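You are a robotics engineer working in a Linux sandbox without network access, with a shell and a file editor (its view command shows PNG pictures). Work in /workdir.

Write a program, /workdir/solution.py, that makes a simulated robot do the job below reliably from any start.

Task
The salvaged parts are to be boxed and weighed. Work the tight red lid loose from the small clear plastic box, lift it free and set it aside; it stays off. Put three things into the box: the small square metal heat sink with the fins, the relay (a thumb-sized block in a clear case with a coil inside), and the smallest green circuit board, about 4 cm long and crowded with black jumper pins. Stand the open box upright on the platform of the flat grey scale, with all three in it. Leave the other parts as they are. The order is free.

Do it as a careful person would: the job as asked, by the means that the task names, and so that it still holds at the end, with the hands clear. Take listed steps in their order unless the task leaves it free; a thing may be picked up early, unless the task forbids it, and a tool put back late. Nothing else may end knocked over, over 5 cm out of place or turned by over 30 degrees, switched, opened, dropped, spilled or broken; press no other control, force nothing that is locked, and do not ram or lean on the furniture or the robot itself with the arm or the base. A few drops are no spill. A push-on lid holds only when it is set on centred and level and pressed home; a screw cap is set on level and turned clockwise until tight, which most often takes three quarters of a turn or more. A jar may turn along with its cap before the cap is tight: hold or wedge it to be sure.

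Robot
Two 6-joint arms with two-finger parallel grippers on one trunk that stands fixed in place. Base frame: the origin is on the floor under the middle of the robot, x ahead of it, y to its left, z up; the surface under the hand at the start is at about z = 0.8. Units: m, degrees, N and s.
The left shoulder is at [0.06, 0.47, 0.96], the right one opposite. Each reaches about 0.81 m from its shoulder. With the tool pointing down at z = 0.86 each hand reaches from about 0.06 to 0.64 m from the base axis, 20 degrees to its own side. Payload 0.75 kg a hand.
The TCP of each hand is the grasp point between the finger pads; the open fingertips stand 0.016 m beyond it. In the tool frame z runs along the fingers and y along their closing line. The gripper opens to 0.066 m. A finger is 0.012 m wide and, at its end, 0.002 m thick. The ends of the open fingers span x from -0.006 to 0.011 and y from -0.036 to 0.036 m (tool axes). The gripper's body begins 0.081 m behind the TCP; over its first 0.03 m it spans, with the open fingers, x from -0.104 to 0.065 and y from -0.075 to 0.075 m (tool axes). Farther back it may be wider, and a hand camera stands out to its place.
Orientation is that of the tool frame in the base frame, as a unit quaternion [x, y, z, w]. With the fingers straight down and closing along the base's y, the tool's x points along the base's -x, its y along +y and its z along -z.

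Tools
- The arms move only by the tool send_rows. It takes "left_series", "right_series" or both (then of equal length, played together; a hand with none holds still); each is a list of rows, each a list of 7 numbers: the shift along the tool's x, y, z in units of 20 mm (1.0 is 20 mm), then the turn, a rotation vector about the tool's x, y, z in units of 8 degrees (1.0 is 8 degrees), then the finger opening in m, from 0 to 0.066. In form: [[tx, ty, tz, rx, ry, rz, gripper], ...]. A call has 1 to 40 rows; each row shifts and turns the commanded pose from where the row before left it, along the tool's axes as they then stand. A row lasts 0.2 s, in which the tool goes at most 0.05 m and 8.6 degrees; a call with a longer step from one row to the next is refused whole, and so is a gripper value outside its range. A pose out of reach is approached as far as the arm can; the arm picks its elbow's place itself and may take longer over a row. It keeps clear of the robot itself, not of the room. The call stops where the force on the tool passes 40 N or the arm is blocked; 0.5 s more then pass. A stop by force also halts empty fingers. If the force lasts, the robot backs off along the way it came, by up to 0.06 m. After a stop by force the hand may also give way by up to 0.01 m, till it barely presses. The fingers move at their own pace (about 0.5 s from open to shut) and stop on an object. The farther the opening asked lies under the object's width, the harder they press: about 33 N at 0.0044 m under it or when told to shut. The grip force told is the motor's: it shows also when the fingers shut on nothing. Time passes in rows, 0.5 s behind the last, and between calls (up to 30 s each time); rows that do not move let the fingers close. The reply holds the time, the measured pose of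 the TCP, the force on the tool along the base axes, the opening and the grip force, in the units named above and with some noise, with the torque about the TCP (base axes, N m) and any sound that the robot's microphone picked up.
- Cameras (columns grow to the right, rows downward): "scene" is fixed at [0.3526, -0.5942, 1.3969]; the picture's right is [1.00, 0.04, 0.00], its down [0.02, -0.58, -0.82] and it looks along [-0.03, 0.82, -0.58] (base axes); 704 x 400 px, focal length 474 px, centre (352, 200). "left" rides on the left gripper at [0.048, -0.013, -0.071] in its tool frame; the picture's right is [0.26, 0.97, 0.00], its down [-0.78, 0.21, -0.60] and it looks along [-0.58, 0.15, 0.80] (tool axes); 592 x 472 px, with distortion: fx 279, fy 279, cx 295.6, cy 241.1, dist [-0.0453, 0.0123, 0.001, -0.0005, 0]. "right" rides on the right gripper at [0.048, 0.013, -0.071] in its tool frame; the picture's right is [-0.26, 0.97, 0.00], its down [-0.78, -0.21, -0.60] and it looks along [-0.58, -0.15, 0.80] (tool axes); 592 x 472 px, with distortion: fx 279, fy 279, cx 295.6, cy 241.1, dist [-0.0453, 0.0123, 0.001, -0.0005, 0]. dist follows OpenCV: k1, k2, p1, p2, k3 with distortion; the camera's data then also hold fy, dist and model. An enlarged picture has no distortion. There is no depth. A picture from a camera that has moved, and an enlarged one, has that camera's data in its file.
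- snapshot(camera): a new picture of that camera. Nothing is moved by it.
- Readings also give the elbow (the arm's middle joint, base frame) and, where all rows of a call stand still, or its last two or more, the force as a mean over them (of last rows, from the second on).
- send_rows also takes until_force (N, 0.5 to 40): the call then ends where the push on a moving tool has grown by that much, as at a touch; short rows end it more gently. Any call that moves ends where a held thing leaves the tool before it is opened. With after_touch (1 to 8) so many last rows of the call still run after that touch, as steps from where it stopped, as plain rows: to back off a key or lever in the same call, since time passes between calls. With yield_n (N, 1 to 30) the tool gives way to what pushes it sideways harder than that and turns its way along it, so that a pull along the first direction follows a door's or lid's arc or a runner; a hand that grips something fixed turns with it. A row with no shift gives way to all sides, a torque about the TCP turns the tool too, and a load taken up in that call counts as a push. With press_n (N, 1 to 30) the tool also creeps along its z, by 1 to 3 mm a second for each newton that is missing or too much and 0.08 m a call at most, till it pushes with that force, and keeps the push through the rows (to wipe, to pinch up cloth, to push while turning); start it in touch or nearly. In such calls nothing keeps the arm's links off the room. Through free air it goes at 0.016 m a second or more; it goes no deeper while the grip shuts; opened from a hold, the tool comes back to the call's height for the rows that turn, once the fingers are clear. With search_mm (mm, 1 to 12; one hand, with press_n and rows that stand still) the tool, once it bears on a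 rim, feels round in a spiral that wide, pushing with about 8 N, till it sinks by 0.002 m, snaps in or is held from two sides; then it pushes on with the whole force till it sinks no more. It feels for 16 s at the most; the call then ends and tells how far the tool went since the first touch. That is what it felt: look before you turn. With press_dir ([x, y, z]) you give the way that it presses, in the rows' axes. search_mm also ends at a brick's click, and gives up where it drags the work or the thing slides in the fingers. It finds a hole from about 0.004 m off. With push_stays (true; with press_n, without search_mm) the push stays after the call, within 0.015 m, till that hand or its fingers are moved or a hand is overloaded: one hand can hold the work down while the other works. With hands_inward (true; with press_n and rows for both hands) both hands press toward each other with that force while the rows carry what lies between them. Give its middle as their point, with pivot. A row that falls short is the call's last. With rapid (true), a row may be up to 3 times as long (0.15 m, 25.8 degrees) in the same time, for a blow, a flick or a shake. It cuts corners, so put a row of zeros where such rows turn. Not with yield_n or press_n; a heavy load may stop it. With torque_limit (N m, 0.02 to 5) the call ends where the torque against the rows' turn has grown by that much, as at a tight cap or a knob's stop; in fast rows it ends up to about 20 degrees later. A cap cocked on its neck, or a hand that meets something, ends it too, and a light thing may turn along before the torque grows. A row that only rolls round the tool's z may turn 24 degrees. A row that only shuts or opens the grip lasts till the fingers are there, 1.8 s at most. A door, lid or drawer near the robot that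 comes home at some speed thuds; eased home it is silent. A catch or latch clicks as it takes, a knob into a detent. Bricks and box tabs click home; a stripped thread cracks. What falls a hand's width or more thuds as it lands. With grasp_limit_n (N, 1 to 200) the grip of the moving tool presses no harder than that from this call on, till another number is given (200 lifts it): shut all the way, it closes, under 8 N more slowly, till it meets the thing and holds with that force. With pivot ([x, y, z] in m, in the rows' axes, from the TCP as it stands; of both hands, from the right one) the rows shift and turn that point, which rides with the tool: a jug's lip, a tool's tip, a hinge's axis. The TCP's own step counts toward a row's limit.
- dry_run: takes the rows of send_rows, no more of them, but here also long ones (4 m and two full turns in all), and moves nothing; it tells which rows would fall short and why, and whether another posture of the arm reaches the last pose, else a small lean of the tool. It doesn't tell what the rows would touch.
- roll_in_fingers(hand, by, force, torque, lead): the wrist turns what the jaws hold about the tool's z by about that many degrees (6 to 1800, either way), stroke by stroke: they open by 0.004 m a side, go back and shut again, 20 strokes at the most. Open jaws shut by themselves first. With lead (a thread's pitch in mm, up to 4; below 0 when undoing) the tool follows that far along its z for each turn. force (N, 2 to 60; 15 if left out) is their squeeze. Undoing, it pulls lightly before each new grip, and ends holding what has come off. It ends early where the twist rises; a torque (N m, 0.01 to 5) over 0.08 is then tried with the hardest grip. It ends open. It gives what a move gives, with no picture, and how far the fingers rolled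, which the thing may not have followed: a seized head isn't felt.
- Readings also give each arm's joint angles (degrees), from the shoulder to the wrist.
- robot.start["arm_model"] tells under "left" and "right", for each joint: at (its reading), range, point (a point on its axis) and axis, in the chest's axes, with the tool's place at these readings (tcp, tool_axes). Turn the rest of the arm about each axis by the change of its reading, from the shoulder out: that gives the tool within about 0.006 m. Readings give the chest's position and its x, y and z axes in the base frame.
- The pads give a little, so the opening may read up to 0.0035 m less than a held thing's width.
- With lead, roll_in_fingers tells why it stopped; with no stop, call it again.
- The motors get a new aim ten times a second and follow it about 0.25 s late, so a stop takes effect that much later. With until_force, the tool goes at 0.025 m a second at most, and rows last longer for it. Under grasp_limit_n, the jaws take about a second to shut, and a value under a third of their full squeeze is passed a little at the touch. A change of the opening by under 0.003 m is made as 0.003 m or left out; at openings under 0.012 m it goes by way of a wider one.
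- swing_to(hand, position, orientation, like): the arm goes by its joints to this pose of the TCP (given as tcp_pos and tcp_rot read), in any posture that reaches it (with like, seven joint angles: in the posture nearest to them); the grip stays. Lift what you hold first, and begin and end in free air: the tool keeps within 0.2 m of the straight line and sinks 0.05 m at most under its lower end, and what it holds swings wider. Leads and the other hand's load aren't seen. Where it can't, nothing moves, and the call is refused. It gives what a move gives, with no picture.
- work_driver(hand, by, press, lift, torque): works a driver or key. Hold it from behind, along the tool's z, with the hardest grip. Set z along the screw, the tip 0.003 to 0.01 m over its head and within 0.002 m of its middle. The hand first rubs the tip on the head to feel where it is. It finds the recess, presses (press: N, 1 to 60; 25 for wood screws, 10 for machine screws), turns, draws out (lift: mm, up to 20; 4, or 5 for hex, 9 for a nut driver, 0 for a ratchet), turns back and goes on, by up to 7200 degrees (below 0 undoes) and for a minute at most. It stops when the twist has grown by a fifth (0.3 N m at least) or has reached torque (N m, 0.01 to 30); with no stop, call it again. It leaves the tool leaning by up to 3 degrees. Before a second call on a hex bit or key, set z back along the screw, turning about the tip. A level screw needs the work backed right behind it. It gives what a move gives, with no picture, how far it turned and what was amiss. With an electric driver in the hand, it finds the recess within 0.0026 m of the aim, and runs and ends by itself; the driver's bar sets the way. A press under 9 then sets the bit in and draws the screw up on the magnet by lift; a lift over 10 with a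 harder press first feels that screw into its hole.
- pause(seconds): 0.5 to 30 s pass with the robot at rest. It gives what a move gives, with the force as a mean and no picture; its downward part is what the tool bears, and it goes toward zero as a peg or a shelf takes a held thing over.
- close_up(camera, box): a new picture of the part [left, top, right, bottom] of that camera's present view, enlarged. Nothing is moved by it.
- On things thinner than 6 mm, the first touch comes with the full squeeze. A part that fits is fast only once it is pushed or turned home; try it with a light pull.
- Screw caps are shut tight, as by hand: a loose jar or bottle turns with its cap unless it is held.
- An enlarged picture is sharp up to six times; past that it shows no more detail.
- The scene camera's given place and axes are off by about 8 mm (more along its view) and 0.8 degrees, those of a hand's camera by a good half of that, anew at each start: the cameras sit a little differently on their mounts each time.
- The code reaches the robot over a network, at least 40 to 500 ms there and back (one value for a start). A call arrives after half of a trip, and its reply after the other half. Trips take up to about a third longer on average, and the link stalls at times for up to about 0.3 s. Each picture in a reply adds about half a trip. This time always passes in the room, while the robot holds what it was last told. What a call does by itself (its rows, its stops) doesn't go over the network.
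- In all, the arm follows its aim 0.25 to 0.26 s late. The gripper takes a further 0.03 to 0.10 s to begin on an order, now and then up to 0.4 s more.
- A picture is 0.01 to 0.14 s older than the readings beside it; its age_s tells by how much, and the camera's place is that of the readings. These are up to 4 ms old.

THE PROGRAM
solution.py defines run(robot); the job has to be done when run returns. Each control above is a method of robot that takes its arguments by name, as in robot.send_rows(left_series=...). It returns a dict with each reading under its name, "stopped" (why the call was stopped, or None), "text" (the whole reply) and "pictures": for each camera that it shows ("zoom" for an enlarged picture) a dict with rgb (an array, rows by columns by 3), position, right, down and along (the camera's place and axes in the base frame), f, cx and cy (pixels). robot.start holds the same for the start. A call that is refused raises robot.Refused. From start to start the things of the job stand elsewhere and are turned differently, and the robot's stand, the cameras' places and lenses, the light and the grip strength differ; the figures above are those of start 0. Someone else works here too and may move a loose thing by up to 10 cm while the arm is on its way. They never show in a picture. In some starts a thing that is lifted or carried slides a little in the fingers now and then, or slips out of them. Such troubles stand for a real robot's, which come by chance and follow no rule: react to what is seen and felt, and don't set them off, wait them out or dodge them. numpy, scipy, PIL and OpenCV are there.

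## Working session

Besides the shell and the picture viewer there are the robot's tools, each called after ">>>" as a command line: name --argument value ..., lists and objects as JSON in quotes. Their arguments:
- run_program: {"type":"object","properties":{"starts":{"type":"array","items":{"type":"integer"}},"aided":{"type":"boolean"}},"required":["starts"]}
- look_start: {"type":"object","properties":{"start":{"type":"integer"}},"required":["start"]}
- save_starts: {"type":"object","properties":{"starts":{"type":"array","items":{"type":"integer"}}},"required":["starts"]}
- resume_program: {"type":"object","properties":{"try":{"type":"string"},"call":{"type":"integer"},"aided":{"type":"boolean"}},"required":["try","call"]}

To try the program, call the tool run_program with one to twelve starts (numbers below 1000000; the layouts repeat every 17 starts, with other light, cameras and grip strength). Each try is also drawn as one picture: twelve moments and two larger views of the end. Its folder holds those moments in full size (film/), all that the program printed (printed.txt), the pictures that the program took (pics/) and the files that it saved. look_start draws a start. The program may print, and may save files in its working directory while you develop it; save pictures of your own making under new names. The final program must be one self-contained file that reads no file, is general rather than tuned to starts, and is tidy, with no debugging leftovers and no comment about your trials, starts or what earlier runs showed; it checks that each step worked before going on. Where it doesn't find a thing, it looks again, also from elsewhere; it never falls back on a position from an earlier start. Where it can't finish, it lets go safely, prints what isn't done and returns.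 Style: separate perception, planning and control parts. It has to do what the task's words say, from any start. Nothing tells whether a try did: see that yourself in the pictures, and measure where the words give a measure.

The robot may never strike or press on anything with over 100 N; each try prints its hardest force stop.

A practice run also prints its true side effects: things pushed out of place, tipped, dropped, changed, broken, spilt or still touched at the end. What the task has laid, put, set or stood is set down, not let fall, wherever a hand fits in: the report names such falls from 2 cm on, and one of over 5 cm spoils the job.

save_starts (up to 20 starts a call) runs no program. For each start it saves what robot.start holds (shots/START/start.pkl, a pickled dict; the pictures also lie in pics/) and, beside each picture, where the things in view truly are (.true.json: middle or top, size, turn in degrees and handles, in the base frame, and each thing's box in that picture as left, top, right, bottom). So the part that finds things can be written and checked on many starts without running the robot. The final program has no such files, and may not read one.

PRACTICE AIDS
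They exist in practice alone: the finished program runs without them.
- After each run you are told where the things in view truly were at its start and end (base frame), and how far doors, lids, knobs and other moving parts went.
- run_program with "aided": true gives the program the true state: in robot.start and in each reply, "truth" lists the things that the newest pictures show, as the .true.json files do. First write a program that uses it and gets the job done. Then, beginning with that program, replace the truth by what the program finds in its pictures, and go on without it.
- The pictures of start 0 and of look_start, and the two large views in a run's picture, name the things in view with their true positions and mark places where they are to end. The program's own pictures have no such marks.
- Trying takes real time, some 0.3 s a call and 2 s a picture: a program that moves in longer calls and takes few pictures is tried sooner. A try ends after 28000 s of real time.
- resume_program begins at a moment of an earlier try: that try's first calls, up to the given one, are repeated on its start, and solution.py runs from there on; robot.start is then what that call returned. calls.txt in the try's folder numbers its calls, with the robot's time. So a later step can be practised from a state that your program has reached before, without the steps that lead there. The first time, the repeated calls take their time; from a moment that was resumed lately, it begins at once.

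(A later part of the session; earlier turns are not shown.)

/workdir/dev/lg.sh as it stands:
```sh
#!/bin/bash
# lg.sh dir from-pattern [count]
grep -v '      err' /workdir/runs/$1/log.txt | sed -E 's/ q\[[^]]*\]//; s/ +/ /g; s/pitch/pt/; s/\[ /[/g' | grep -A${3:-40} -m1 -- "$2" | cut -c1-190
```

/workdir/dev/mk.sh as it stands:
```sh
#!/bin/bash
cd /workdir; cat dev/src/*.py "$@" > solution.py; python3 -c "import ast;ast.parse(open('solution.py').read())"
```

>>> run_program --starts '[240,244,245,246,247,248,249,250]' --aided true

```text
start 240: the program ran to its end; ended at 368 s after 176 calls; force stops 0; side effects: none; picture: runs/044_start240/film.png
truly, at the start (base frame, m): parts box middle [0.42, 0.08, 0.826], turned -90.0 degrees; heat sink middle [0.431, 0.198, 0.807], turned 117.0 degrees; jumper board middle [0.553, 0.2, 0.811], turned -88.0 degrees; clear relay middle [0.598, 0.092, 0.812], turned -83.0 degrees; parts scale pan top [0.398, -0.15, 0.818], turned -90.0 degrees; lid middle [0.42, 0.08, 0.851], turned -90.0 degrees; parts scale middle [0.38, -0.15, 0.809], turned -90.0 degrees; parts scale tare button middle [0.294, -0.205, 0.819], slid to -0.0 (shut 0.0, open 0.002); tin signal modulator middle [0.578, -0.043, 0.813], turned -98.0 degrees; 20-pin memory chip marked 006 middle [0.554, 0.05, 0.805], turned -102.0 degrees; red wire middle [0.581, -0.067, 0.803]; orange wire middle [0.589, -0.066, 0.805]; 20-pin memory chip marked 005 middle [0.564, 0.049, 0.805], turned -112.0 degrees; blue wire middle [0.59, -0.081, 0.804]; black wire middle [0.601, -0.072, 0.807]; black wire middle [0.602, -0.084, 0.808]
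truly, at the end (base frame, m): parts box middle [0.396, -0.15, 0.844], turned -95.0 degrees; heat sink middle [0.399, -0.148, 0.849], turned -179.0 degrees; jumper board middle [0.394, -0.135, 0.832], turned -1.0 degrees; clear relay middle [0.395, -0.177, 0.832], turned -93.0 degrees; parts scale pan top [0.398, -0.15, 0.818], turned -90.0 degrees; parts scale tare button middle [0.294, -0.205, 0.819], slid to -0.0 (shut 0.0, open 0.002); lid middle [0.308, 0.198, 0.818], turned -123.0 degrees; chip tester power switch middle [0.567, 0.494, 0.845], slid to 0.0 (shut 0.0, open 0.012); cell contact slider middle [0.55, -0.309, 0.839], slid to 0.0 (shut 0.0, open 0.007); cell tester load key middle [0.568, -0.359, 0.828], slid to -0.0 (shut 0.0, open 0.002); aa battery middle [0.56, -0.427, 0.807], turned 0.0 degrees; aa battery middle [0.56, -0.455, 0.807], turned 0.0 degrees; aa battery middle [0.56, -0.483, 0.807], turned 0.0 degrees; cell tester middle [0.58, -0.335, 0.821], turned -90.0 degrees; parts scale middle [0.38, -0.15, 0.809], turned -90.0 degrees; chip tester middle [0.595, 0.52, 0.828], turned -90.0 degrees
truly, parts that move: parts scale tare button slides from 0 (shut) to 2 (open) mm: -0 at the start, -0 to -0 on the way, -0 at the end; chip tester power switch slides from 0 (shut) to 12 (open) mm: 0 at the start, 0 to 0 on the way, 0 at the end; cell contact slider slides from 0 (shut) to 7 (open) mm: 0 at the start, 0 to 0 on the way, 0 at the end; cell tester load key slides from 0 (shut) to 2 (open) mm: -0 at the start, -0 to -0 on the way, -0 at the end; chip tester test key slides from 0 (shut) to 2 (open) mm: -0 at the start, -0 to -0 on the way, -0 at the end; test socket lid turns from 0 (shut) to 105 (open) degrees: -0 at the start, -0 to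 -0 on the way, -0 at the end

start 244: the program ran to its end; ended at 301 s after 146 calls; force stops 0; side effects: none; picture: runs/044_start244/film.png
truly, at the start (base frame, m): parts box middle [0.42, 0.13, 0.826], turned -90.0 degrees; heat sink middle [0.476, 0.286, 0.807], turned -134.0 degrees; jumper board middle [0.554, 0.245, 0.811], turned 166.0 degrees; clear relay middle [0.598, 0.142, 0.812], turned -83.0 degrees; parts scale pan top [0.398, -0.1, 0.818], turned -90.0 degrees; parts scale middle [0.38, -0.1, 0.809], turned -90.0 degrees; parts scale tare button middle [0.294, -0.155, 0.819], slid to -0.0 (shut 0.0, open 0.002); lid middle [0.42, 0.13, 0.851], turned -90.0 degrees; tin signal modulator middle [0.578, 0.007, 0.813], turned -98.0 degrees; red wire middle [0.581, -0.017, 0.803]; blue wire middle [0.59, -0.031, 0.804]; orange wire middle [0.589, -0.016, 0.805]; cell contact slider middle [0.55, -0.259, 0.839], slid to 0.0 (shut 0.0, open 0.007); black wire middle [0.602, -0.034, 0.808]; black wire middle [0.601, -0.022, 0.807]; 20-pin memory chip marked 006 middle [0.554, 0.1, 0.805], turned -102.0 degrees
truly, at the end (base frame, m): parts box middle [0.394, -0.099, 0.844], turned -104.0 degrees; heat sink middle [0.395, -0.099, 0.849], turned -105.0 degrees; jumper board middle [0.397, -0.082, 0.832], turned 172.0 degrees; clear relay middle [0.387, -0.123, 0.832], turned -107.0 degrees; parts scale pan top [0.398, -0.1, 0.818], turned -90.0 degrees; lid middle [0.327, 0.255, 0.818], turned -136.0 degrees; aa battery middle [0.56, -0.405, 0.807], turned 0.0 degrees; aa battery middle [0.56, -0.433, 0.807], turned 0.0 degrees; aa battery middle [0.56, -0.377, 0.807], turned 0.0 degrees; cell contact slider middle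 [0.55, -0.259, 0.839], slid to 0.0 (shut 0.0, open 0.007); cell tester load key middle [0.568, -0.309, 0.828], slid to -0.0 (shut 0.0, open 0.002); parts scale tare button middle [0.294, -0.155, 0.819], slid to -0.0 (shut 0.0, open 0.002); cell tester middle [0.58, -0.285, 0.821], turned -90.0 degrees; board with two cracked joints middle [0.58, -0.535, 0.805], turned -86.0 degrees; solder reel middle [0.545, -0.635, 0.812], turned -82.0 degrees; parts scale middle [0.38, -0.1, 0.809], turned -90.0 degrees
truly, parts that move: parts scale tare button slides from 0 (shut) to 2 (open) mm: -0 at the start, -0 to -0 on the way, -0 at the end; cell contact slider slides from 0 (shut) to 7 (open) mm: 0 at the start, 0 to 0 on the way, 0 at the end; cell tester load key slides from 0 (shut) to 2 (open) mm: -0 at the start, -0 to -0 on the way, -0 at the end; chip tester power switch slides from 0 (shut) to 12 (open) mm: 0 at the start, 0 to 0 on the way, 0 at the end; chip tester test key slides from 0 (shut) to 2 (open) mm: -0 at the start, -0 to -0 on the way, -0 at the end; test socket lid turns from 0 (shut) to 105 (open) degrees: -0 at the start, -0 to -0 on the way, -0 at the end

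start 245: the program ran to its end; ended at 303 s after 156 calls; force stops 0; side effects: none; picture: runs/044_start245/film.png
truly, at the start (base frame, m): parts box middle [0.47, 0.08, 0.826], turned -90.0 degrees; heat sink middle [0.487, 0.32, 0.807], turned -131.0 degrees; jumper board middle [0.595, 0.212, 0.811], turned -119.0 degrees; clear relay middle [0.648, 0.092, 0.812], turned -83.0 degrees; parts scale pan top [0.448, -0.15, 0.818], turned -90.0 degrees; lid middle [0.47, 0.08, 0.851], turned -90.0 degrees; parts scale middle [0.43, -0.15, 0.809], turned -90.0 degrees; parts scale tare button middle [0.344, -0.205, 0.819], slid to -0.0 (shut 0.0, open 0.002); edge connector adapter middle [0.6, 0.101, 0.804], turned -95.0 degrees; tin signal modulator middle [0.628, -0.043, 0.813], turned -98.0 degrees; 20-pin memory chip marked 006 middle [0.604, 0.05, 0.805], turned -102.0 degrees; 20-pin memory chip marked 005 middle [0.614, 0.049, 0.805], turned -112.0 degrees; red wire middle [0.631, -0.067, 0.803]; orange wire middle [0.639, -0.066, 0.805]; blue wire middle [0.64, -0.081, 0.804]; 16-pin memory chip middle [0.628, 0.046, 0.805], turned -98.0 degrees
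truly, at the end (base frame, m): parts box middle [0.449, -0.148, 0.844], turned -92.0 degrees; heat sink middle [0.451, -0.146, 0.849], turned -81.0 degrees; jumper board middle [0.45, -0.13, 0.832], turned -90.0 degrees; clear relay middle [0.449, -0.176, 0.832], turned -94.0 degrees; parts scale pan top [0.448, -0.15, 0.818], turned -90.0 degrees; parts scale tare button middle [0.344, -0.205, 0.819], slid to -0.0 (shut 0.0, open 0.002); lid middle [0.353, 0.208, 0.818], turned -107.0 degrees; cell contact slider middle [0.6, -0.309, 0.839], slid to 0.0 (shut 0.0, open 0.007); cell tester load key middle [0.618, -0.359, 0.828], slid to -0.0 (shut 0.0, open 0.002); parts scale middle [0.43, -0.15, 0.809], turned -90.0 degrees; aa battery middle [0.61, -0.427, 0.807], turned 0.0 degrees; aa battery middle [0.61, -0.455, 0.807], turned 0.0 degrees; aa battery middle [0.61, -0.483, 0.807], turned 0.0 degrees; cell tester middle [0.63, -0.335, 0.821], turned -90.0 degrees; chip tester middle [0.645, 0.52, 0.828], turned -90.0 degrees; board with two cracked joints middle [0.63, -0.585, 0.805], turned -86.0 degrees
truly, parts that move: parts scale tare button slides from 0 (shut) to 2 (open) mm: -0 at the start, -0 to -0 on the way, -0 at the end; cell contact slider slides from 0 (shut) to 7 (open) mm: 0 at the start, 0 to 0 on the way, 0 at the end; cell tester load key slides from 0 (shut) to 2 (open) mm: -0 at the start, -0 to -0 on the way, -0 at the end; chip tester power switch slides from 0 (shut) to 12 (open) mm: 0 at the start, 0 to 0 on the way, 0 at the end; chip tester test key slides from 0 (shut) to 2 (open) mm: -0 at the start, -0 to -0 on the way, -0 at the end; test socket lid turns from 0 (shut) to 105 (open) degrees: -0 at the start, -0 to -0 on the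 way, -0 at the end

start 246: the program ran to its end; ended at 291 s after 152 calls; force stops 0; side effects: none; picture: runs/044_start246/film.png
truly, at the start (base frame, m): parts box middle [0.42, 0.03, 0.826], turned -90.0 degrees; heat sink middle [0.335, 0.219, 0.807], turned -47.0 degrees; jumper board middle [0.542, 0.16, 0.811], turned 102.0 degrees; clear relay middle [0.598, 0.042, 0.812], turned -83.0 degrees; parts scale pan top [0.398, -0.2, 0.818], turned -90.0 degrees; lid middle [0.42, 0.03, 0.851], turned -90.0 degrees; parts scale middle [0.38, -0.2, 0.809], turned -90.0 degrees; parts scale tare button middle [0.294, -0.255, 0.819], slid to -0.0 (shut 0.0, open 0.002); edge connector adapter middle [0.55, 0.051, 0.804], turned -95.0 degrees; 20-pin memory chip marked 006 middle [0.554, 0.0, 0.805], turned -102.0 degrees; 20-pin memory chip marked 005 middle [0.564, -0.001, 0.805], turned -112.0 degrees; 16-pin memory chip middle [0.578, -0.004, 0.805], turned -98.0 degrees; printer port bracket middle [0.627, 0.128, 0.813], turned -82.0 degrees; tin signal modulator middle [0.578, -0.093, 0.813], turned -98.0 degrees; red wire middle [0.581, -0.117, 0.803]; slot cover middle [0.597, -0.028, 0.805], turned -59.0 degrees
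truly, at the end (base frame, m): parts box middle [0.397, -0.201, 0.844], turned -95.0 degrees; heat sink middle [0.396, -0.201, 0.849], turned -3.0 degrees; jumper board middle [0.394, -0.182, 0.832], turned 176.0 degrees; clear relay middle [0.393, -0.225, 0.832], turned -95.0 degrees; parts scale pan top [0.398, -0.2, 0.818], turned -90.0 degrees; parts scale tare button middle [0.294, -0.255, 0.819], slid to -0.0 (shut 0.0, open 0.002); lid middle [0.429, 0.273, 0.818], turned -77.0 degrees; cell contact slider middle [0.55, -0.359, 0.839], slid to 0.0 (shut 0.0, open 0.007); parts scale middle [0.38, -0.2, 0.809], turned -90.0 degrees; cell tester load key middle [0.568, -0.409, 0.828], slid to -0.0 (shut 0.0, open 0.002); chip tester test key middle [0.568, 0.512, 0.84], slid to -0.0 (shut 0.0, open 0.002); aa battery middle [0.56, -0.477, 0.807], turned 0.0 degrees; cell tester middle [0.58, -0.385, 0.821], turned -90.0 degrees; aa battery middle [0.56, -0.505, 0.807], turned 0.0 degrees; aa battery middle [0.56, -0.533, 0.807], turned 0.0 degrees; test socket lid middle [0.613, 0.506, 0.853], turned to -0.0 degrees (shut 0.0, open 105.0)
truly, parts that move: parts scale tare button slides from 0 (shut) to 2 (open) mm: -0 at the start, -0 to -0 on the way, -0 at the end; chip tester test key slides from 0 (shut) to 2 (open) mm: -0 at the start, -0 to -0 on the way, -0 at the end; test socket lid turns from 0 (shut) to 105 (open) degrees: -0 at the start, -0 to -0 on the way, -0 at the end; cell contact slider slides from 0 (shut) to 7 (open) mm: 0 at the start, 0 to 0 on the way, 0 at the end; cell tester load key slides from 0 (shut) to 2 (open) mm: -0 at the start, -0 to -0 on the way, -0 at the end; chip tester power switch slides from 0 (shut) to 12 (open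) mm: 0 at the start, 0 to 0 on the way, 0 at the end

start 247: the program ran to its end; ended at 323 s after 164 calls; force stops 0; side effects: none; picture: runs/044_start247/film.png
truly, at the start (base frame, m): parts box middle [0.42, 0.13, 0.826], turned -90.0 degrees; heat sink middle [0.343, 0.358, 0.807], turned -147.0 degrees; jumper board middle [0.552, 0.216, 0.811], turned 103.0 degrees; clear relay middle [0.598, 0.142, 0.812], turned -83.0 degrees; parts scale pan top [0.398, -0.1, 0.818], turned -90.0 degrees; parts scale middle [0.38, -0.1, 0.809], turned -90.0 degrees; parts scale tare button middle [0.294, -0.155, 0.819], slid to -0.0 (shut 0.0, open 0.002); lid middle [0.42, 0.13, 0.851], turned -90.0 degrees; edge connector adapter middle [0.55, 0.152, 0.804], turned -95.0 degrees; tin signal modulator middle [0.578, 0.007, 0.813], turned -98.0 degrees; 20-pin memory chip marked 006 middle [0.554, 0.101, 0.805], turned -102.0 degrees; red wire middle [0.581, -0.017, 0.803]; 20-pin memory chip marked 005 middle [0.564, 0.1, 0.805], turned -112.0 degrees; orange wire middle [0.589, -0.016, 0.805]; blue wire middle [0.59, -0.031, 0.804]; printer port bracket middle [0.627, 0.228, 0.813], turned -82.0 degrees
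truly, at the end (base frame, m): parts box middle [0.395, -0.098, 0.844], turned -93.0 degrees; heat sink middle [0.395, -0.1, 0.849], turned -94.0 degrees; jumper board middle [0.393, -0.081, 0.832], turned 179.0 degrees; clear relay middle [0.392, -0.122, 0.832], turned -96.0 degrees; parts scale pan top [0.398, -0.1, 0.818], turned -90.0 degrees; lid middle [0.438, 0.4, 0.818], turned -77.0 degrees; aa battery middle [0.56, -0.433, 0.807], turned 0.0 degrees; aa battery middle [0.56, -0.405, 0.807], turned 0.0 degrees; aa battery middle [0.56, -0.377, 0.807], turned 0.0 degrees; cell contact slider middle [0.55, -0.259, 0.839], slid to 0.0 (shut 0.0, open 0.007); cell tester load key middle [0.568, -0.309, 0.828], slid to -0.0 (shut 0.0, open 0.002); parts scale tare button middle [0.294, -0.155, 0.819], slid to -0.0 (shut 0.0, open 0.002); cell tester middle [0.58, -0.285, 0.821], turned -90.0 degrees; board with two cracked joints middle [0.58, -0.535, 0.805], turned -86.0 degrees; solder reel middle [0.545, -0.635, 0.812], turned -82.0 degrees; parts scale middle [0.38, -0.1, 0.809], turned -90.0 degrees
truly, parts that move: parts scale tare button slides from 0 (shut) to 2 (open) mm: -0 at the start, -0 to -0 on the way, -0 at the end; cell contact slider slides from 0 (shut) to 7 (open) mm: 0 at the start, 0 to 0 on the way, 0 at the end; cell tester load key slides from 0 (shut) to 2 (open) mm: -0 at the start, -0 to -0 on the way, -0 at the end; chip tester power switch slides from 0 (shut) to 12 (open) mm: 0 at the start, 0 to 0 on the way, 0 at the end; test socket lid turns from 0 (shut) to 105 (open) degrees: -0 at the start, -0 to -0 on the way, -0 at the end

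start 248: the program ran to its end; ended at 323 s after 157 calls; force stops 0; side effects: none; picture: runs/044_start248/film.png
truly, at the start (base frame, m): parts box middle [0.42, 0.08, 0.826], turned -90.0 degrees; heat sink middle [0.405, 0.228, 0.807], turned 146.0 degrees; jumper board middle [0.557, 0.192, 0.811], turned 10.0 degrees; clear relay middle [0.598, 0.092, 0.812], turned -83.0 degrees; parts scale pan top [0.398, -0.15, 0.818], turned -90.0 degrees; lid middle [0.42, 0.08, 0.851], turned -90.0 degrees; parts scale middle [0.38, -0.15, 0.809], turned -90.0 degrees; parts scale tare button middle [0.294, -0.205, 0.819], slid to -0.0 (shut 0.0, open 0.002); tin signal modulator middle [0.578, -0.043, 0.813], turned -98.0 degrees; 20-pin memory chip marked 006 middle [0.554, 0.05, 0.805], turned -102.0 degrees; red wire middle [0.581, -0.067, 0.803]; orange wire middle [0.589, -0.066, 0.805]; 20-pin memory chip marked 005 middle [0.564, 0.049, 0.805], turned -112.0 degrees; blue wire middle [0.59, -0.081, 0.804]; black wire middle [0.601, -0.072, 0.807]; black wire middle [0.602, -0.084, 0.808]
truly, at the end (base frame, m): parts box middle [0.396, -0.153, 0.844], turned -91.0 degrees; heat sink middle [0.398, -0.152, 0.849], turned -177.0 degrees; jumper board middle [0.392, -0.132, 0.832], turned 0.0 degrees; clear relay middle [0.395, -0.18, 0.832], turned -93.0 degrees; parts scale pan top [0.398, -0.15, 0.818], turned -90.0 degrees; lid middle [0.301, 0.222, 0.818], turned -91.0 degrees; parts scale tare button middle [0.294, -0.205, 0.819], slid to -0.0 (shut 0.0, open 0.002); cell contact slider middle [0.55, -0.309, 0.839], slid to 0.0 (shut 0.0, open 0.007); cell tester load key middle [0.568, -0.359, 0.828], slid to -0.0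 (shut 0.0, open 0.002); aa battery middle [0.56, -0.427, 0.807], turned 0.0 degrees; aa battery middle [0.56, -0.455, 0.807], turned 0.0 degrees; aa battery middle [0.56, -0.483, 0.807], turned 0.0 degrees; cell tester middle [0.58, -0.335, 0.821], turned -90.0 degrees; parts scale middle [0.38, -0.15, 0.809], turned -90.0 degrees; chip tester middle [0.595, 0.52, 0.828], turned -90.0 degrees; board with two cracked joints middle [0.58, -0.585, 0.805], turned -86.0 degrees
truly, parts that move: parts scale tare button slides from 0 (shut) to 2 (open) mm: -0 at the start, -0 to -0 on the way, -0 at the end; cell contact slider slides from 0 (shut) to 7 (open) mm: 0 at the start, 0 to 0 on the way, 0 at the end; cell tester load key slides from 0 (shut) to 2 (open) mm: -0 at the start, -0 to -0 on the way, -0 at the end; chip tester power switch slides from 0 (shut) to 12 (open) mm: 0 at the start, 0 to 0 on the way, 0 at the end; chip tester test key slides from 0 (shut) to 2 (open) mm: -0 at the start, -0 to -0 on the way, -0 at the end; test socket lid turns from 0 (shut) to 105 (open) degrees: -0 at the start, -0 to -0 on the way, -0 at the end

start 249: the program ran to its end; ended at 367 s after 152 calls; force stops 0; side effects: none; picture: runs/044_start249/film.png
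truly, at the start (base frame, m): parts box middle [0.47, 0.13, 0.826], turned -90.0 degrees; heat sink middle [0.444, 0.362, 0.807], turned 55.0 degrees; jumper board middle [0.599, 0.253, 0.811], turned 120.0 degrees; clear relay middle [0.648, 0.142, 0.812], turned -83.0 degrees; parts scale pan top [0.448, -0.1, 0.818], turned -90.0 degrees; parts scale tare button middle [0.344, -0.155, 0.819], slid to -0.0 (shut 0.0, open 0.002); parts scale middle [0.43, -0.1, 0.809], turned -90.0 degrees; lid middle [0.47, 0.13, 0.851], turned -90.0 degrees; tin signal modulator middle [0.628, 0.007, 0.813], turned -98.0 degrees; red wire middle [0.631, -0.017, 0.803]; cell contact slider middle [0.6, -0.259, 0.839], slid to 0.0 (shut 0.0, open 0.007); orange wire middle [0.639, -0.016, 0.805]; blue wire middle [0.64, -0.031, 0.804]; black wire middle [0.652, -0.034, 0.808]; black wire middle [0.651, -0.022, 0.807]; 20-pin memory chip marked 006 middle [0.604, 0.1, 0.805], turned -102.0 degrees
truly, at the end (base frame, m): parts box middle [0.444, -0.101, 0.844], turned -93.0 degrees; heat sink middle [0.445, -0.099, 0.849], turned 93.0 degrees; jumper board middle [0.444, -0.079, 0.832], turned 176.0 degrees; clear relay middle [0.437, -0.121, 0.832], turned -92.0 degrees; parts scale pan top [0.448, -0.1, 0.818], turned -90.0 degrees; lid middle [0.337, 0.265, 0.818], turned -94.0 degrees; parts scale tare button middle [0.344, -0.155, 0.819], slid to -0.0 (shut 0.0, open 0.002); chip tester power switch middle [0.617, 0.544, 0.845], slid to 0.0 (shut 0.0, open 0.012); aa battery middle [0.61, -0.405, 0.807], turned 0.0 degrees; aa battery middle [0.61, -0.433, 0.807], turned 0.0 degrees; aa battery middle [0.61, -0.377, 0.807], turned 0.0 degrees; cell contact slider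 middle [0.6, -0.259, 0.839], slid to 0.0 (shut 0.0, open 0.007); cell tester load key middle [0.618, -0.309, 0.828], slid to -0.0 (shut 0.0, open 0.002); cell tester middle [0.63, -0.285, 0.821], turned -90.0 degrees; board with two cracked joints middle [0.63, -0.535, 0.805], turned -86.0 degrees; chip tester middle [0.645, 0.57, 0.828], turned -90.0 degrees
truly, parts that move: parts scale tare button slides from 0 (shut) to 2 (open) mm: -0 at the start, -0 to -0 on the way, -0 at the end; cell contact slider slides from 0 (shut) to 7 (open) mm: 0 at the start, 0 to 0 on the way, 0 at the end; chip tester power switch slides from 0 (shut) to 12 (open) mm: 0 at the start, 0 to 0 on the way, 0 at the end; test socket lid turns from 0 (shut) to 105 (open) degrees: -0 at the start, -0 to -0 on the way, -0 at the end; cell tester load key slides from 0 (shut) to 2 (open) mm: -0 at the start, -0 to -0 on the way, -0 at the end

start 250: the program ran to its end; ended at 375 s after 161 calls; force stops 0; side effects: none; picture: runs/044_start250/film.png
truly, at the start (base frame, m): parts box middle [0.47, 0.13, 0.826], turned -90.0 degrees; heat sink middle [0.401, 0.382, 0.807], turned 166.0 degrees; jumper board middle [0.617, 0.232, 0.811], turned -104.0 degrees; clear relay middle [0.648, 0.142, 0.812], turned -83.0 degrees; parts scale pan top [0.448, -0.1, 0.818], turned -90.0 degrees; parts scale tare button middle [0.344, -0.155, 0.819], slid to -0.0 (shut 0.0, open 0.002); parts scale middle [0.43, -0.1, 0.809], turned -90.0 degrees; lid middle [0.47, 0.13, 0.851], turned -90.0 degrees; tin signal modulator middle [0.628, 0.007, 0.813], turned -98.0 degrees; red wire middle [0.631, -0.017, 0.803]; orange wire middle [0.639, -0.016, 0.805];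 blue wire middle [0.64, -0.031, 0.804]; cell contact slider middle [0.6, -0.259, 0.839], slid to 0.0 (shut 0.0, open 0.007); 20-pin memory chip marked 006 middle [0.604, 0.1, 0.805], turned -102.0 degrees; black wire middle [0.652, -0.034, 0.808]; black wire middle [0.651, -0.022, 0.807]
truly, at the end (base frame, m): parts box middle [0.445, -0.099, 0.844], turned -94.0 degrees; heat sink middle [0.447, -0.099, 0.849], turned 175.0 degrees; jumper board middle [0.445, -0.082, 0.832], turned -88.0 degrees; clear relay middle [0.445, -0.128, 0.832], turned -91.0 degrees; parts scale pan top [0.448, -0.1, 0.818], turned -90.0 degrees; lid middle [0.482, 0.485, 0.818], turned -106.0 degrees; parts scale tare button middle [0.344, -0.155, 0.819], slid to -0.0 (shut 0.0, open 0.002); aa battery middle [0.61, -0.405, 0.807], turned 0.0 degrees; aa battery middle [0.61, -0.433, 0.807], turned 0.0 degrees; aa battery middle [0.61, -0.377, 0.807], turned 0.0 degrees; cell contact slider middle [0.6, -0.259, 0.839], slid to 0.0 (shut 0.0, open 0.007); cell tester load key middle [0.618, -0.309, 0.828], slid to -0.0 (shut 0.0, open 0.002); cell tester middle [0.63, -0.285, 0.821], turned -90.0 degrees; board with two cracked joints middle [0.63, -0.535, 0.805], turned -86.0 degrees; parts scale middle [0.43, -0.1, 0.809], turned -90.0 degrees; solder reel middle [0.595, -0.635, 0.812], turned -82.0 degrees
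truly, parts that move: parts scale tare button slides from 0 (shut) to 2 (open) mm: -0 at the start, -0 to -0 on the way, -0 at the end; cell contact slider slides from 0 (shut) to 7 (open) mm: 0 at the start, 0 to 0 on the way, 0 at the end; cell tester load key slides from 0 (shut) to 2 (open) mm: -0 at the start, -0 to -0 on the way, -0 at the end; chip tester power switch slides from 0 (shut) to 12 (open) mm: 0 at the start, 0 to 0 on the way, 0 at the end; chip tester test key slides from 0 (shut) to 2 (open) mm: -0 at the start, -0 to -0 on the way, -0 at the end; test socket lid turns from 0 (shut) to 105 (open) degrees: -0 at the start, -0 to -0 on the way, -0 at the end; eraser drawer slides from 0 (shut) to 100 (open) mm: 0 at the start, 0 to 0 on the way, 0 at the end
```

```bash
cd /workdir && python3 dev/sum.py 'runs/044*'; grep -h "v16 heat" runs/044*/log.txt | cut -c1-90 | head -30; echo; dev/lg.sh 044_start240 "## /box_part:heat" 14
```

```text
044_start240 scaleE1.09  v35 heat sink DOUBT 0.28 best 0.50 d[ -6.  -99.8] | 118 heat sink seems to have been moved. | 132 heat sink slipped out of the fingers.
044_start244 boxE1.05 {'weigh': 4} 
044_start245 relayT0.82 scaleE1.09  
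044_start246 relayT0.84  
044_start247 heat E0.85 relayE0.93 scaleE1.07 {'lower_into_box:circuit board': 6, 'weigh': 4} v30 circuit board DOUBT 0.00 best -0.00 d[-29.8 -59.4] | 100 circuit board seems to have been moved.
044_start248 boxT0.79 heat E1.02  err v18 heat sink -8.,2.5
044_start249 boxE1.03 relayE0.90 scaleE1.09 {'weigh': 4} 
044_start250 boxE1.03 scaleE1.04  v35 heat sink DOUBT 0.27 best 0.36 d[-24.6  93.1] | 117 heat sink seems to have been moved.
   v16 heat sink not 0.50/0.80 [591.4 196.2 800. ] y5 t0 h14 d[156.1  -2.2]
   v16 heat sink SEEN 1.15/0.80 [431.6 197.1 800. ] y115 t0 h14 d[-3.7 -1.4]
   v16 heat sink SEEN 1.13/0.80 [480.5 279.2 800. ] y44 t0 h14 d[ 1.  -0.8]
   v16 heat sink SEEN 1.22/0.80 [500.9 312.7 800. ] y48 t0 h14 d[ 4.5 -0.8]
   v16 heat sink SEEN 1.16/0.80 [335.1 212.5 800. ] y132 t0 h14 d[-1.4 -1.7]
   v16 heat sink SEEN 0.85/0.80 [341.1 360.8 800. ] y-56 t0 h14 d[-2.6 -0.7]
   v16 heat sink SEEN 1.30/0.80 [440.  360.6 800. ] y55 t0 h14 d[0.5 0.6]
   v16 heat sink not 0.72/0.80 [398.  379.8 800. ] y76 t0 h14 d[ 0.3 -0.3]
   v16 heat sink not  
   v16 heat sink not 0.40/0.80 [310.  181.3 800. ] y75 t0 h14 d[ -87.7 -198.8]
   v16 heat sink not  
   v16 heat sink not 0.39/0.80 [419.  243.8 800. ] y59 t0 h14 d[  21.2 -136.3]
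   v16 heat sink not 0.44/0.80 [325. 187. 800.] y79 t0 h14 d[ -72.8 -193.2]
   v16 heat sink not  
   v16 heat sink not  
   v16 heat sink not 0.37/0.80 [600.1 173.4 800. ] y72 t0 h14 d[ 202.4 -206.7]
   v16 heat sink not  
   v16 heat sink not 0.46/0.80 [614.3 227.5 800. ] y156 t0 h14 d[ 216.5 -152.7]
   v16 heat sink not 0.53/0.80 [597.9 478.2 800. ] y92 t0 h14 d[200.1  98. ]
   v16 heat sink not 0.38/0.80 [529.1 334.  800. ] y7 t0 h14 d[131.4 -46.2]
   v16 heat sink not 0.63/0.80 [556.9 225.1 800. ] y-3 t0 h14 d[ 159.2 -155. ]
   v16 heat sink not 0.08/0.80 [457.5 181.8 800. ] y99 t0 h14 d[  59.8 -198.3]
   v16 heat sink not 0.34/0.80 [285.  199.7 800. ] y0 t0 h14 d[-112.7 -180.4]
   v16 heat sink SEEN 1.25/0.80 [399.7 382.6 800. ] y166 t0 h14 d[2.  2.5]

## /box_part:heat sink
114 t248 L n5 p[398.1 213. 910.3] pt85 F[14 -11 0] w66.0/0 
115 close_up left 
 v34 heat sink SEEN 1.46/1.00 [435.3 198.6 800. ] y117 t0 h14 d[0. 0.2]
## /box_part:heat sink/pick:heat sink
116 t251 L n6 p[435.8 195.4 897.4] pt90 F[-15 10 -2] w66.0/0 
117 t253 L n5 p[438.1 196.1 842. ] pt90 F[3 -3 6] w66.0/0 hs[437 298 807 y118 t0] 
118 close_up left 
 v35 heat sink DOUBT 0.28 best 0.50 d[-6. -99.8]
!! 118 Setback: the heat sink seems to have been moved.
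## /clear_hands
119 t255 L n5 p[437.3 198. 899.1] pt90 F[-2 0 -9] w66.0/0 
120 t257 L n4 p[437.3 198.1 899.4] pt90 F[0 0 -8] w66.0/0 
121 t258 R n4 p[326.6 -420.2 1087.2] pt89 F[0 0 0] w66.0/0 
## /box_part:heat sink
```

```bash
cd /workdir && for d in runs/04[034]* runs/039* runs/038*; do echo -n "${d:5:3}_${d: -3}:"; grep -E "^   v[0-9]+ relay" $d/log.txt | sed -E 's/^ +v[0-9]+ relay (SEEN|not|STAYS|DOUBT) ([0-9.]+).*/\1\2/; s/SEEN/+/; s/not/-/; s/STAYS/=/; s/DOUBT/?/' | tr '\n' ' '; echo; done | paste - - | column -t -s$'\t'; echo; for d in runs/04[034]* runs/039* runs/038*; do grep -E -m1 "^   v[0-9]+ circuit board (SEEN|not) [0-9.]+/1.00.*d\[ *-?[0-9]\.[0-9]* +-?[0-9]\.[0-9]* *\]" $d/log.txt | awk '{printf "%s ",$5}' | sed 's#/1.00##'; done
```

```text
1.48 1.44 1.85 0.96 1.99 1.06 1.81 0.14 1.81 2.36 1.60 1.90 1.16 2.49 1.77 2.16 2.01 1.99 1.82 1.50 1.72 1.99 1.48 1.36 1.83 1.17 1.96 2.15 0.72 2.20 2.40 1.35 1.88 0.95 1.54 1.87 1.40 2.03 bash: column: command not found
```

```bash
cd /workdir && for d in runs/04[034]* runs/039* runs/038*; do echo -n "${d:5:3}_${d: -3}:"; grep -E "^   v[0-9]+ relay" $d/log.txt | sed -E 's/^ +v[0-9]+ relay (SEEN|not|STAYS|DOUBT) ([0-9.]+).*/\1\2/; s/SEEN/+/; s/not/-/; s/STAYS/=/; s/DOUBT/?/' | tr '\n' ' '; echo; done | paste - -
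```

```text
040_215:+1.33 +1.21 =1.19 +1.06 	040_225:+1.35 +1.41 =1.34 +1.25 
040_230:+1.22 +1.26 =1.48 +1.38 	040_234:+1.26 +1.43 =1.21 +1.45 
040_236:+1.31 +1.41 =0.83 +1.29 	040_237:+1.29 +1.34 =1.47 +1.36 
040_238:+1.36 +1.31 =1.44 +1.49 	040_239:+1.32 +1.43 =0.75 +1.29 
043_233:+1.27 +1.28 =1.43 +1.35 	043_239:+1.29 +1.42 =0.91 +1.35 
043_240:+1.35 +1.37 =1.39 +1.34 	043_241:+1.35 +1.40 =1.32 +1.44 
043_242:+1.39 +1.40 =1.33 +1.46 	043_243:+1.22 +1.42 ?0.68 +1.43 +1.34 
044_240:+1.34 +1.39 =1.38 +1.39 	044_244:+1.37 +1.36 =1.48 +1.36 
044_245:+1.43 +1.47 =0.82 +1.20 	044_246:+1.39 +1.48 =0.84 +1.33 
044_247:+1.21 +1.30 =1.46 +0.93 	044_248:+1.27 +1.40 =1.40 +1.42 
044_249:+1.29 +1.29 =1.40 +0.90 	044_250:+1.29 +1.29 =1.25 +1.13 
039_215:+1.39 +1.30 =1.21 +1.01 	039_225:+1.37 +1.41 =1.19 +1.41 
039_230:+1.23 +1.24 =1.49 +1.41 	039_231:+1.30 +1.37 =1.40 +1.29 
039_232:+1.28 +1.17 =1.45 +1.24 	039_233:+1.30 +1.29 =1.39 +1.27 
039_234:+1.30 +1.40 =1.21 +1.24 	039_235:+1.22 +1.45 =1.22 +1.36 =1.26 +1.09 
038_209:+1.27 +1.38 =0.91 +1.31 	038_215:+1.35 +1.27 =1.19 -0.78 -0.77 
038_216:+1.25 +1.18 =1.34 +0.85 	038_217:+1.28 +1.39 =1.35 +1.15 
038_220:+1.34 +1.37 =1.28 +1.05 	038_224:+1.36 +1.37 =1.31 +1.43 
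038_225:+1.33 +1.40 =1.25 +1.43 	038_229:+1.27 +1.45 =0.83 +1.38 
```

```bash
cd /workdir && dev/mk.sh && cp solution.py dev/final_v1.py && grep -n -i "truth\|pickle\|open(\|debug\|trial \|earlier\|TODO" solution.py; grep -n "print(" solution.py; grep -n "^\s*#" solution.py | grep -v "=====\|# ----"; md5sum solution.py
```

```text
490:def footprint(view, mask, z):
663:        rough, size = footprint(view, region, middle[2] + 0.053)
706:        rough, size = footprint(view, region, middle[2] + 0.01)
1572:                print(f"Setback: {mishap}.")
1576:                print(f"Setback: {mishap}.")
1595:    print("Not done: " + "; ".join(undone) + "." if undone else "Done.")
24:# Geometry
159:# Perception: cameras and self-calibration
248:# A finger's outline in the tool frame, measured from its pad: back along the camera's side,
249:# across the tip and back along the far side.
409:# Perception: matching shapes
609:# Perception: the things of the job
611:# A thing's frame lies under its middle, on whatever it stands on; its longer side runs along y.
612:# A finder looks within `reach` of `middle`, on that level, and yields sightings.
613:# A clarity of 1 or more is beyond doubt.
627:# The lid as it sits on the box: its body and a flap at either end.
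792:# Planning
798:# The hand in its tool frame. A section of a finger is (z, thickness, least x, most x).
1037:# Control
1234:# The job
1237:# Ways to wedge the lid, taken in turn: the end that is held, and the height of the wedging fingers.
1261:        # Two parts lie at the ends of the box's floor, and the heat sink across them.
89ee546ef998aca8d75a752a3798a64f  solution.py
```

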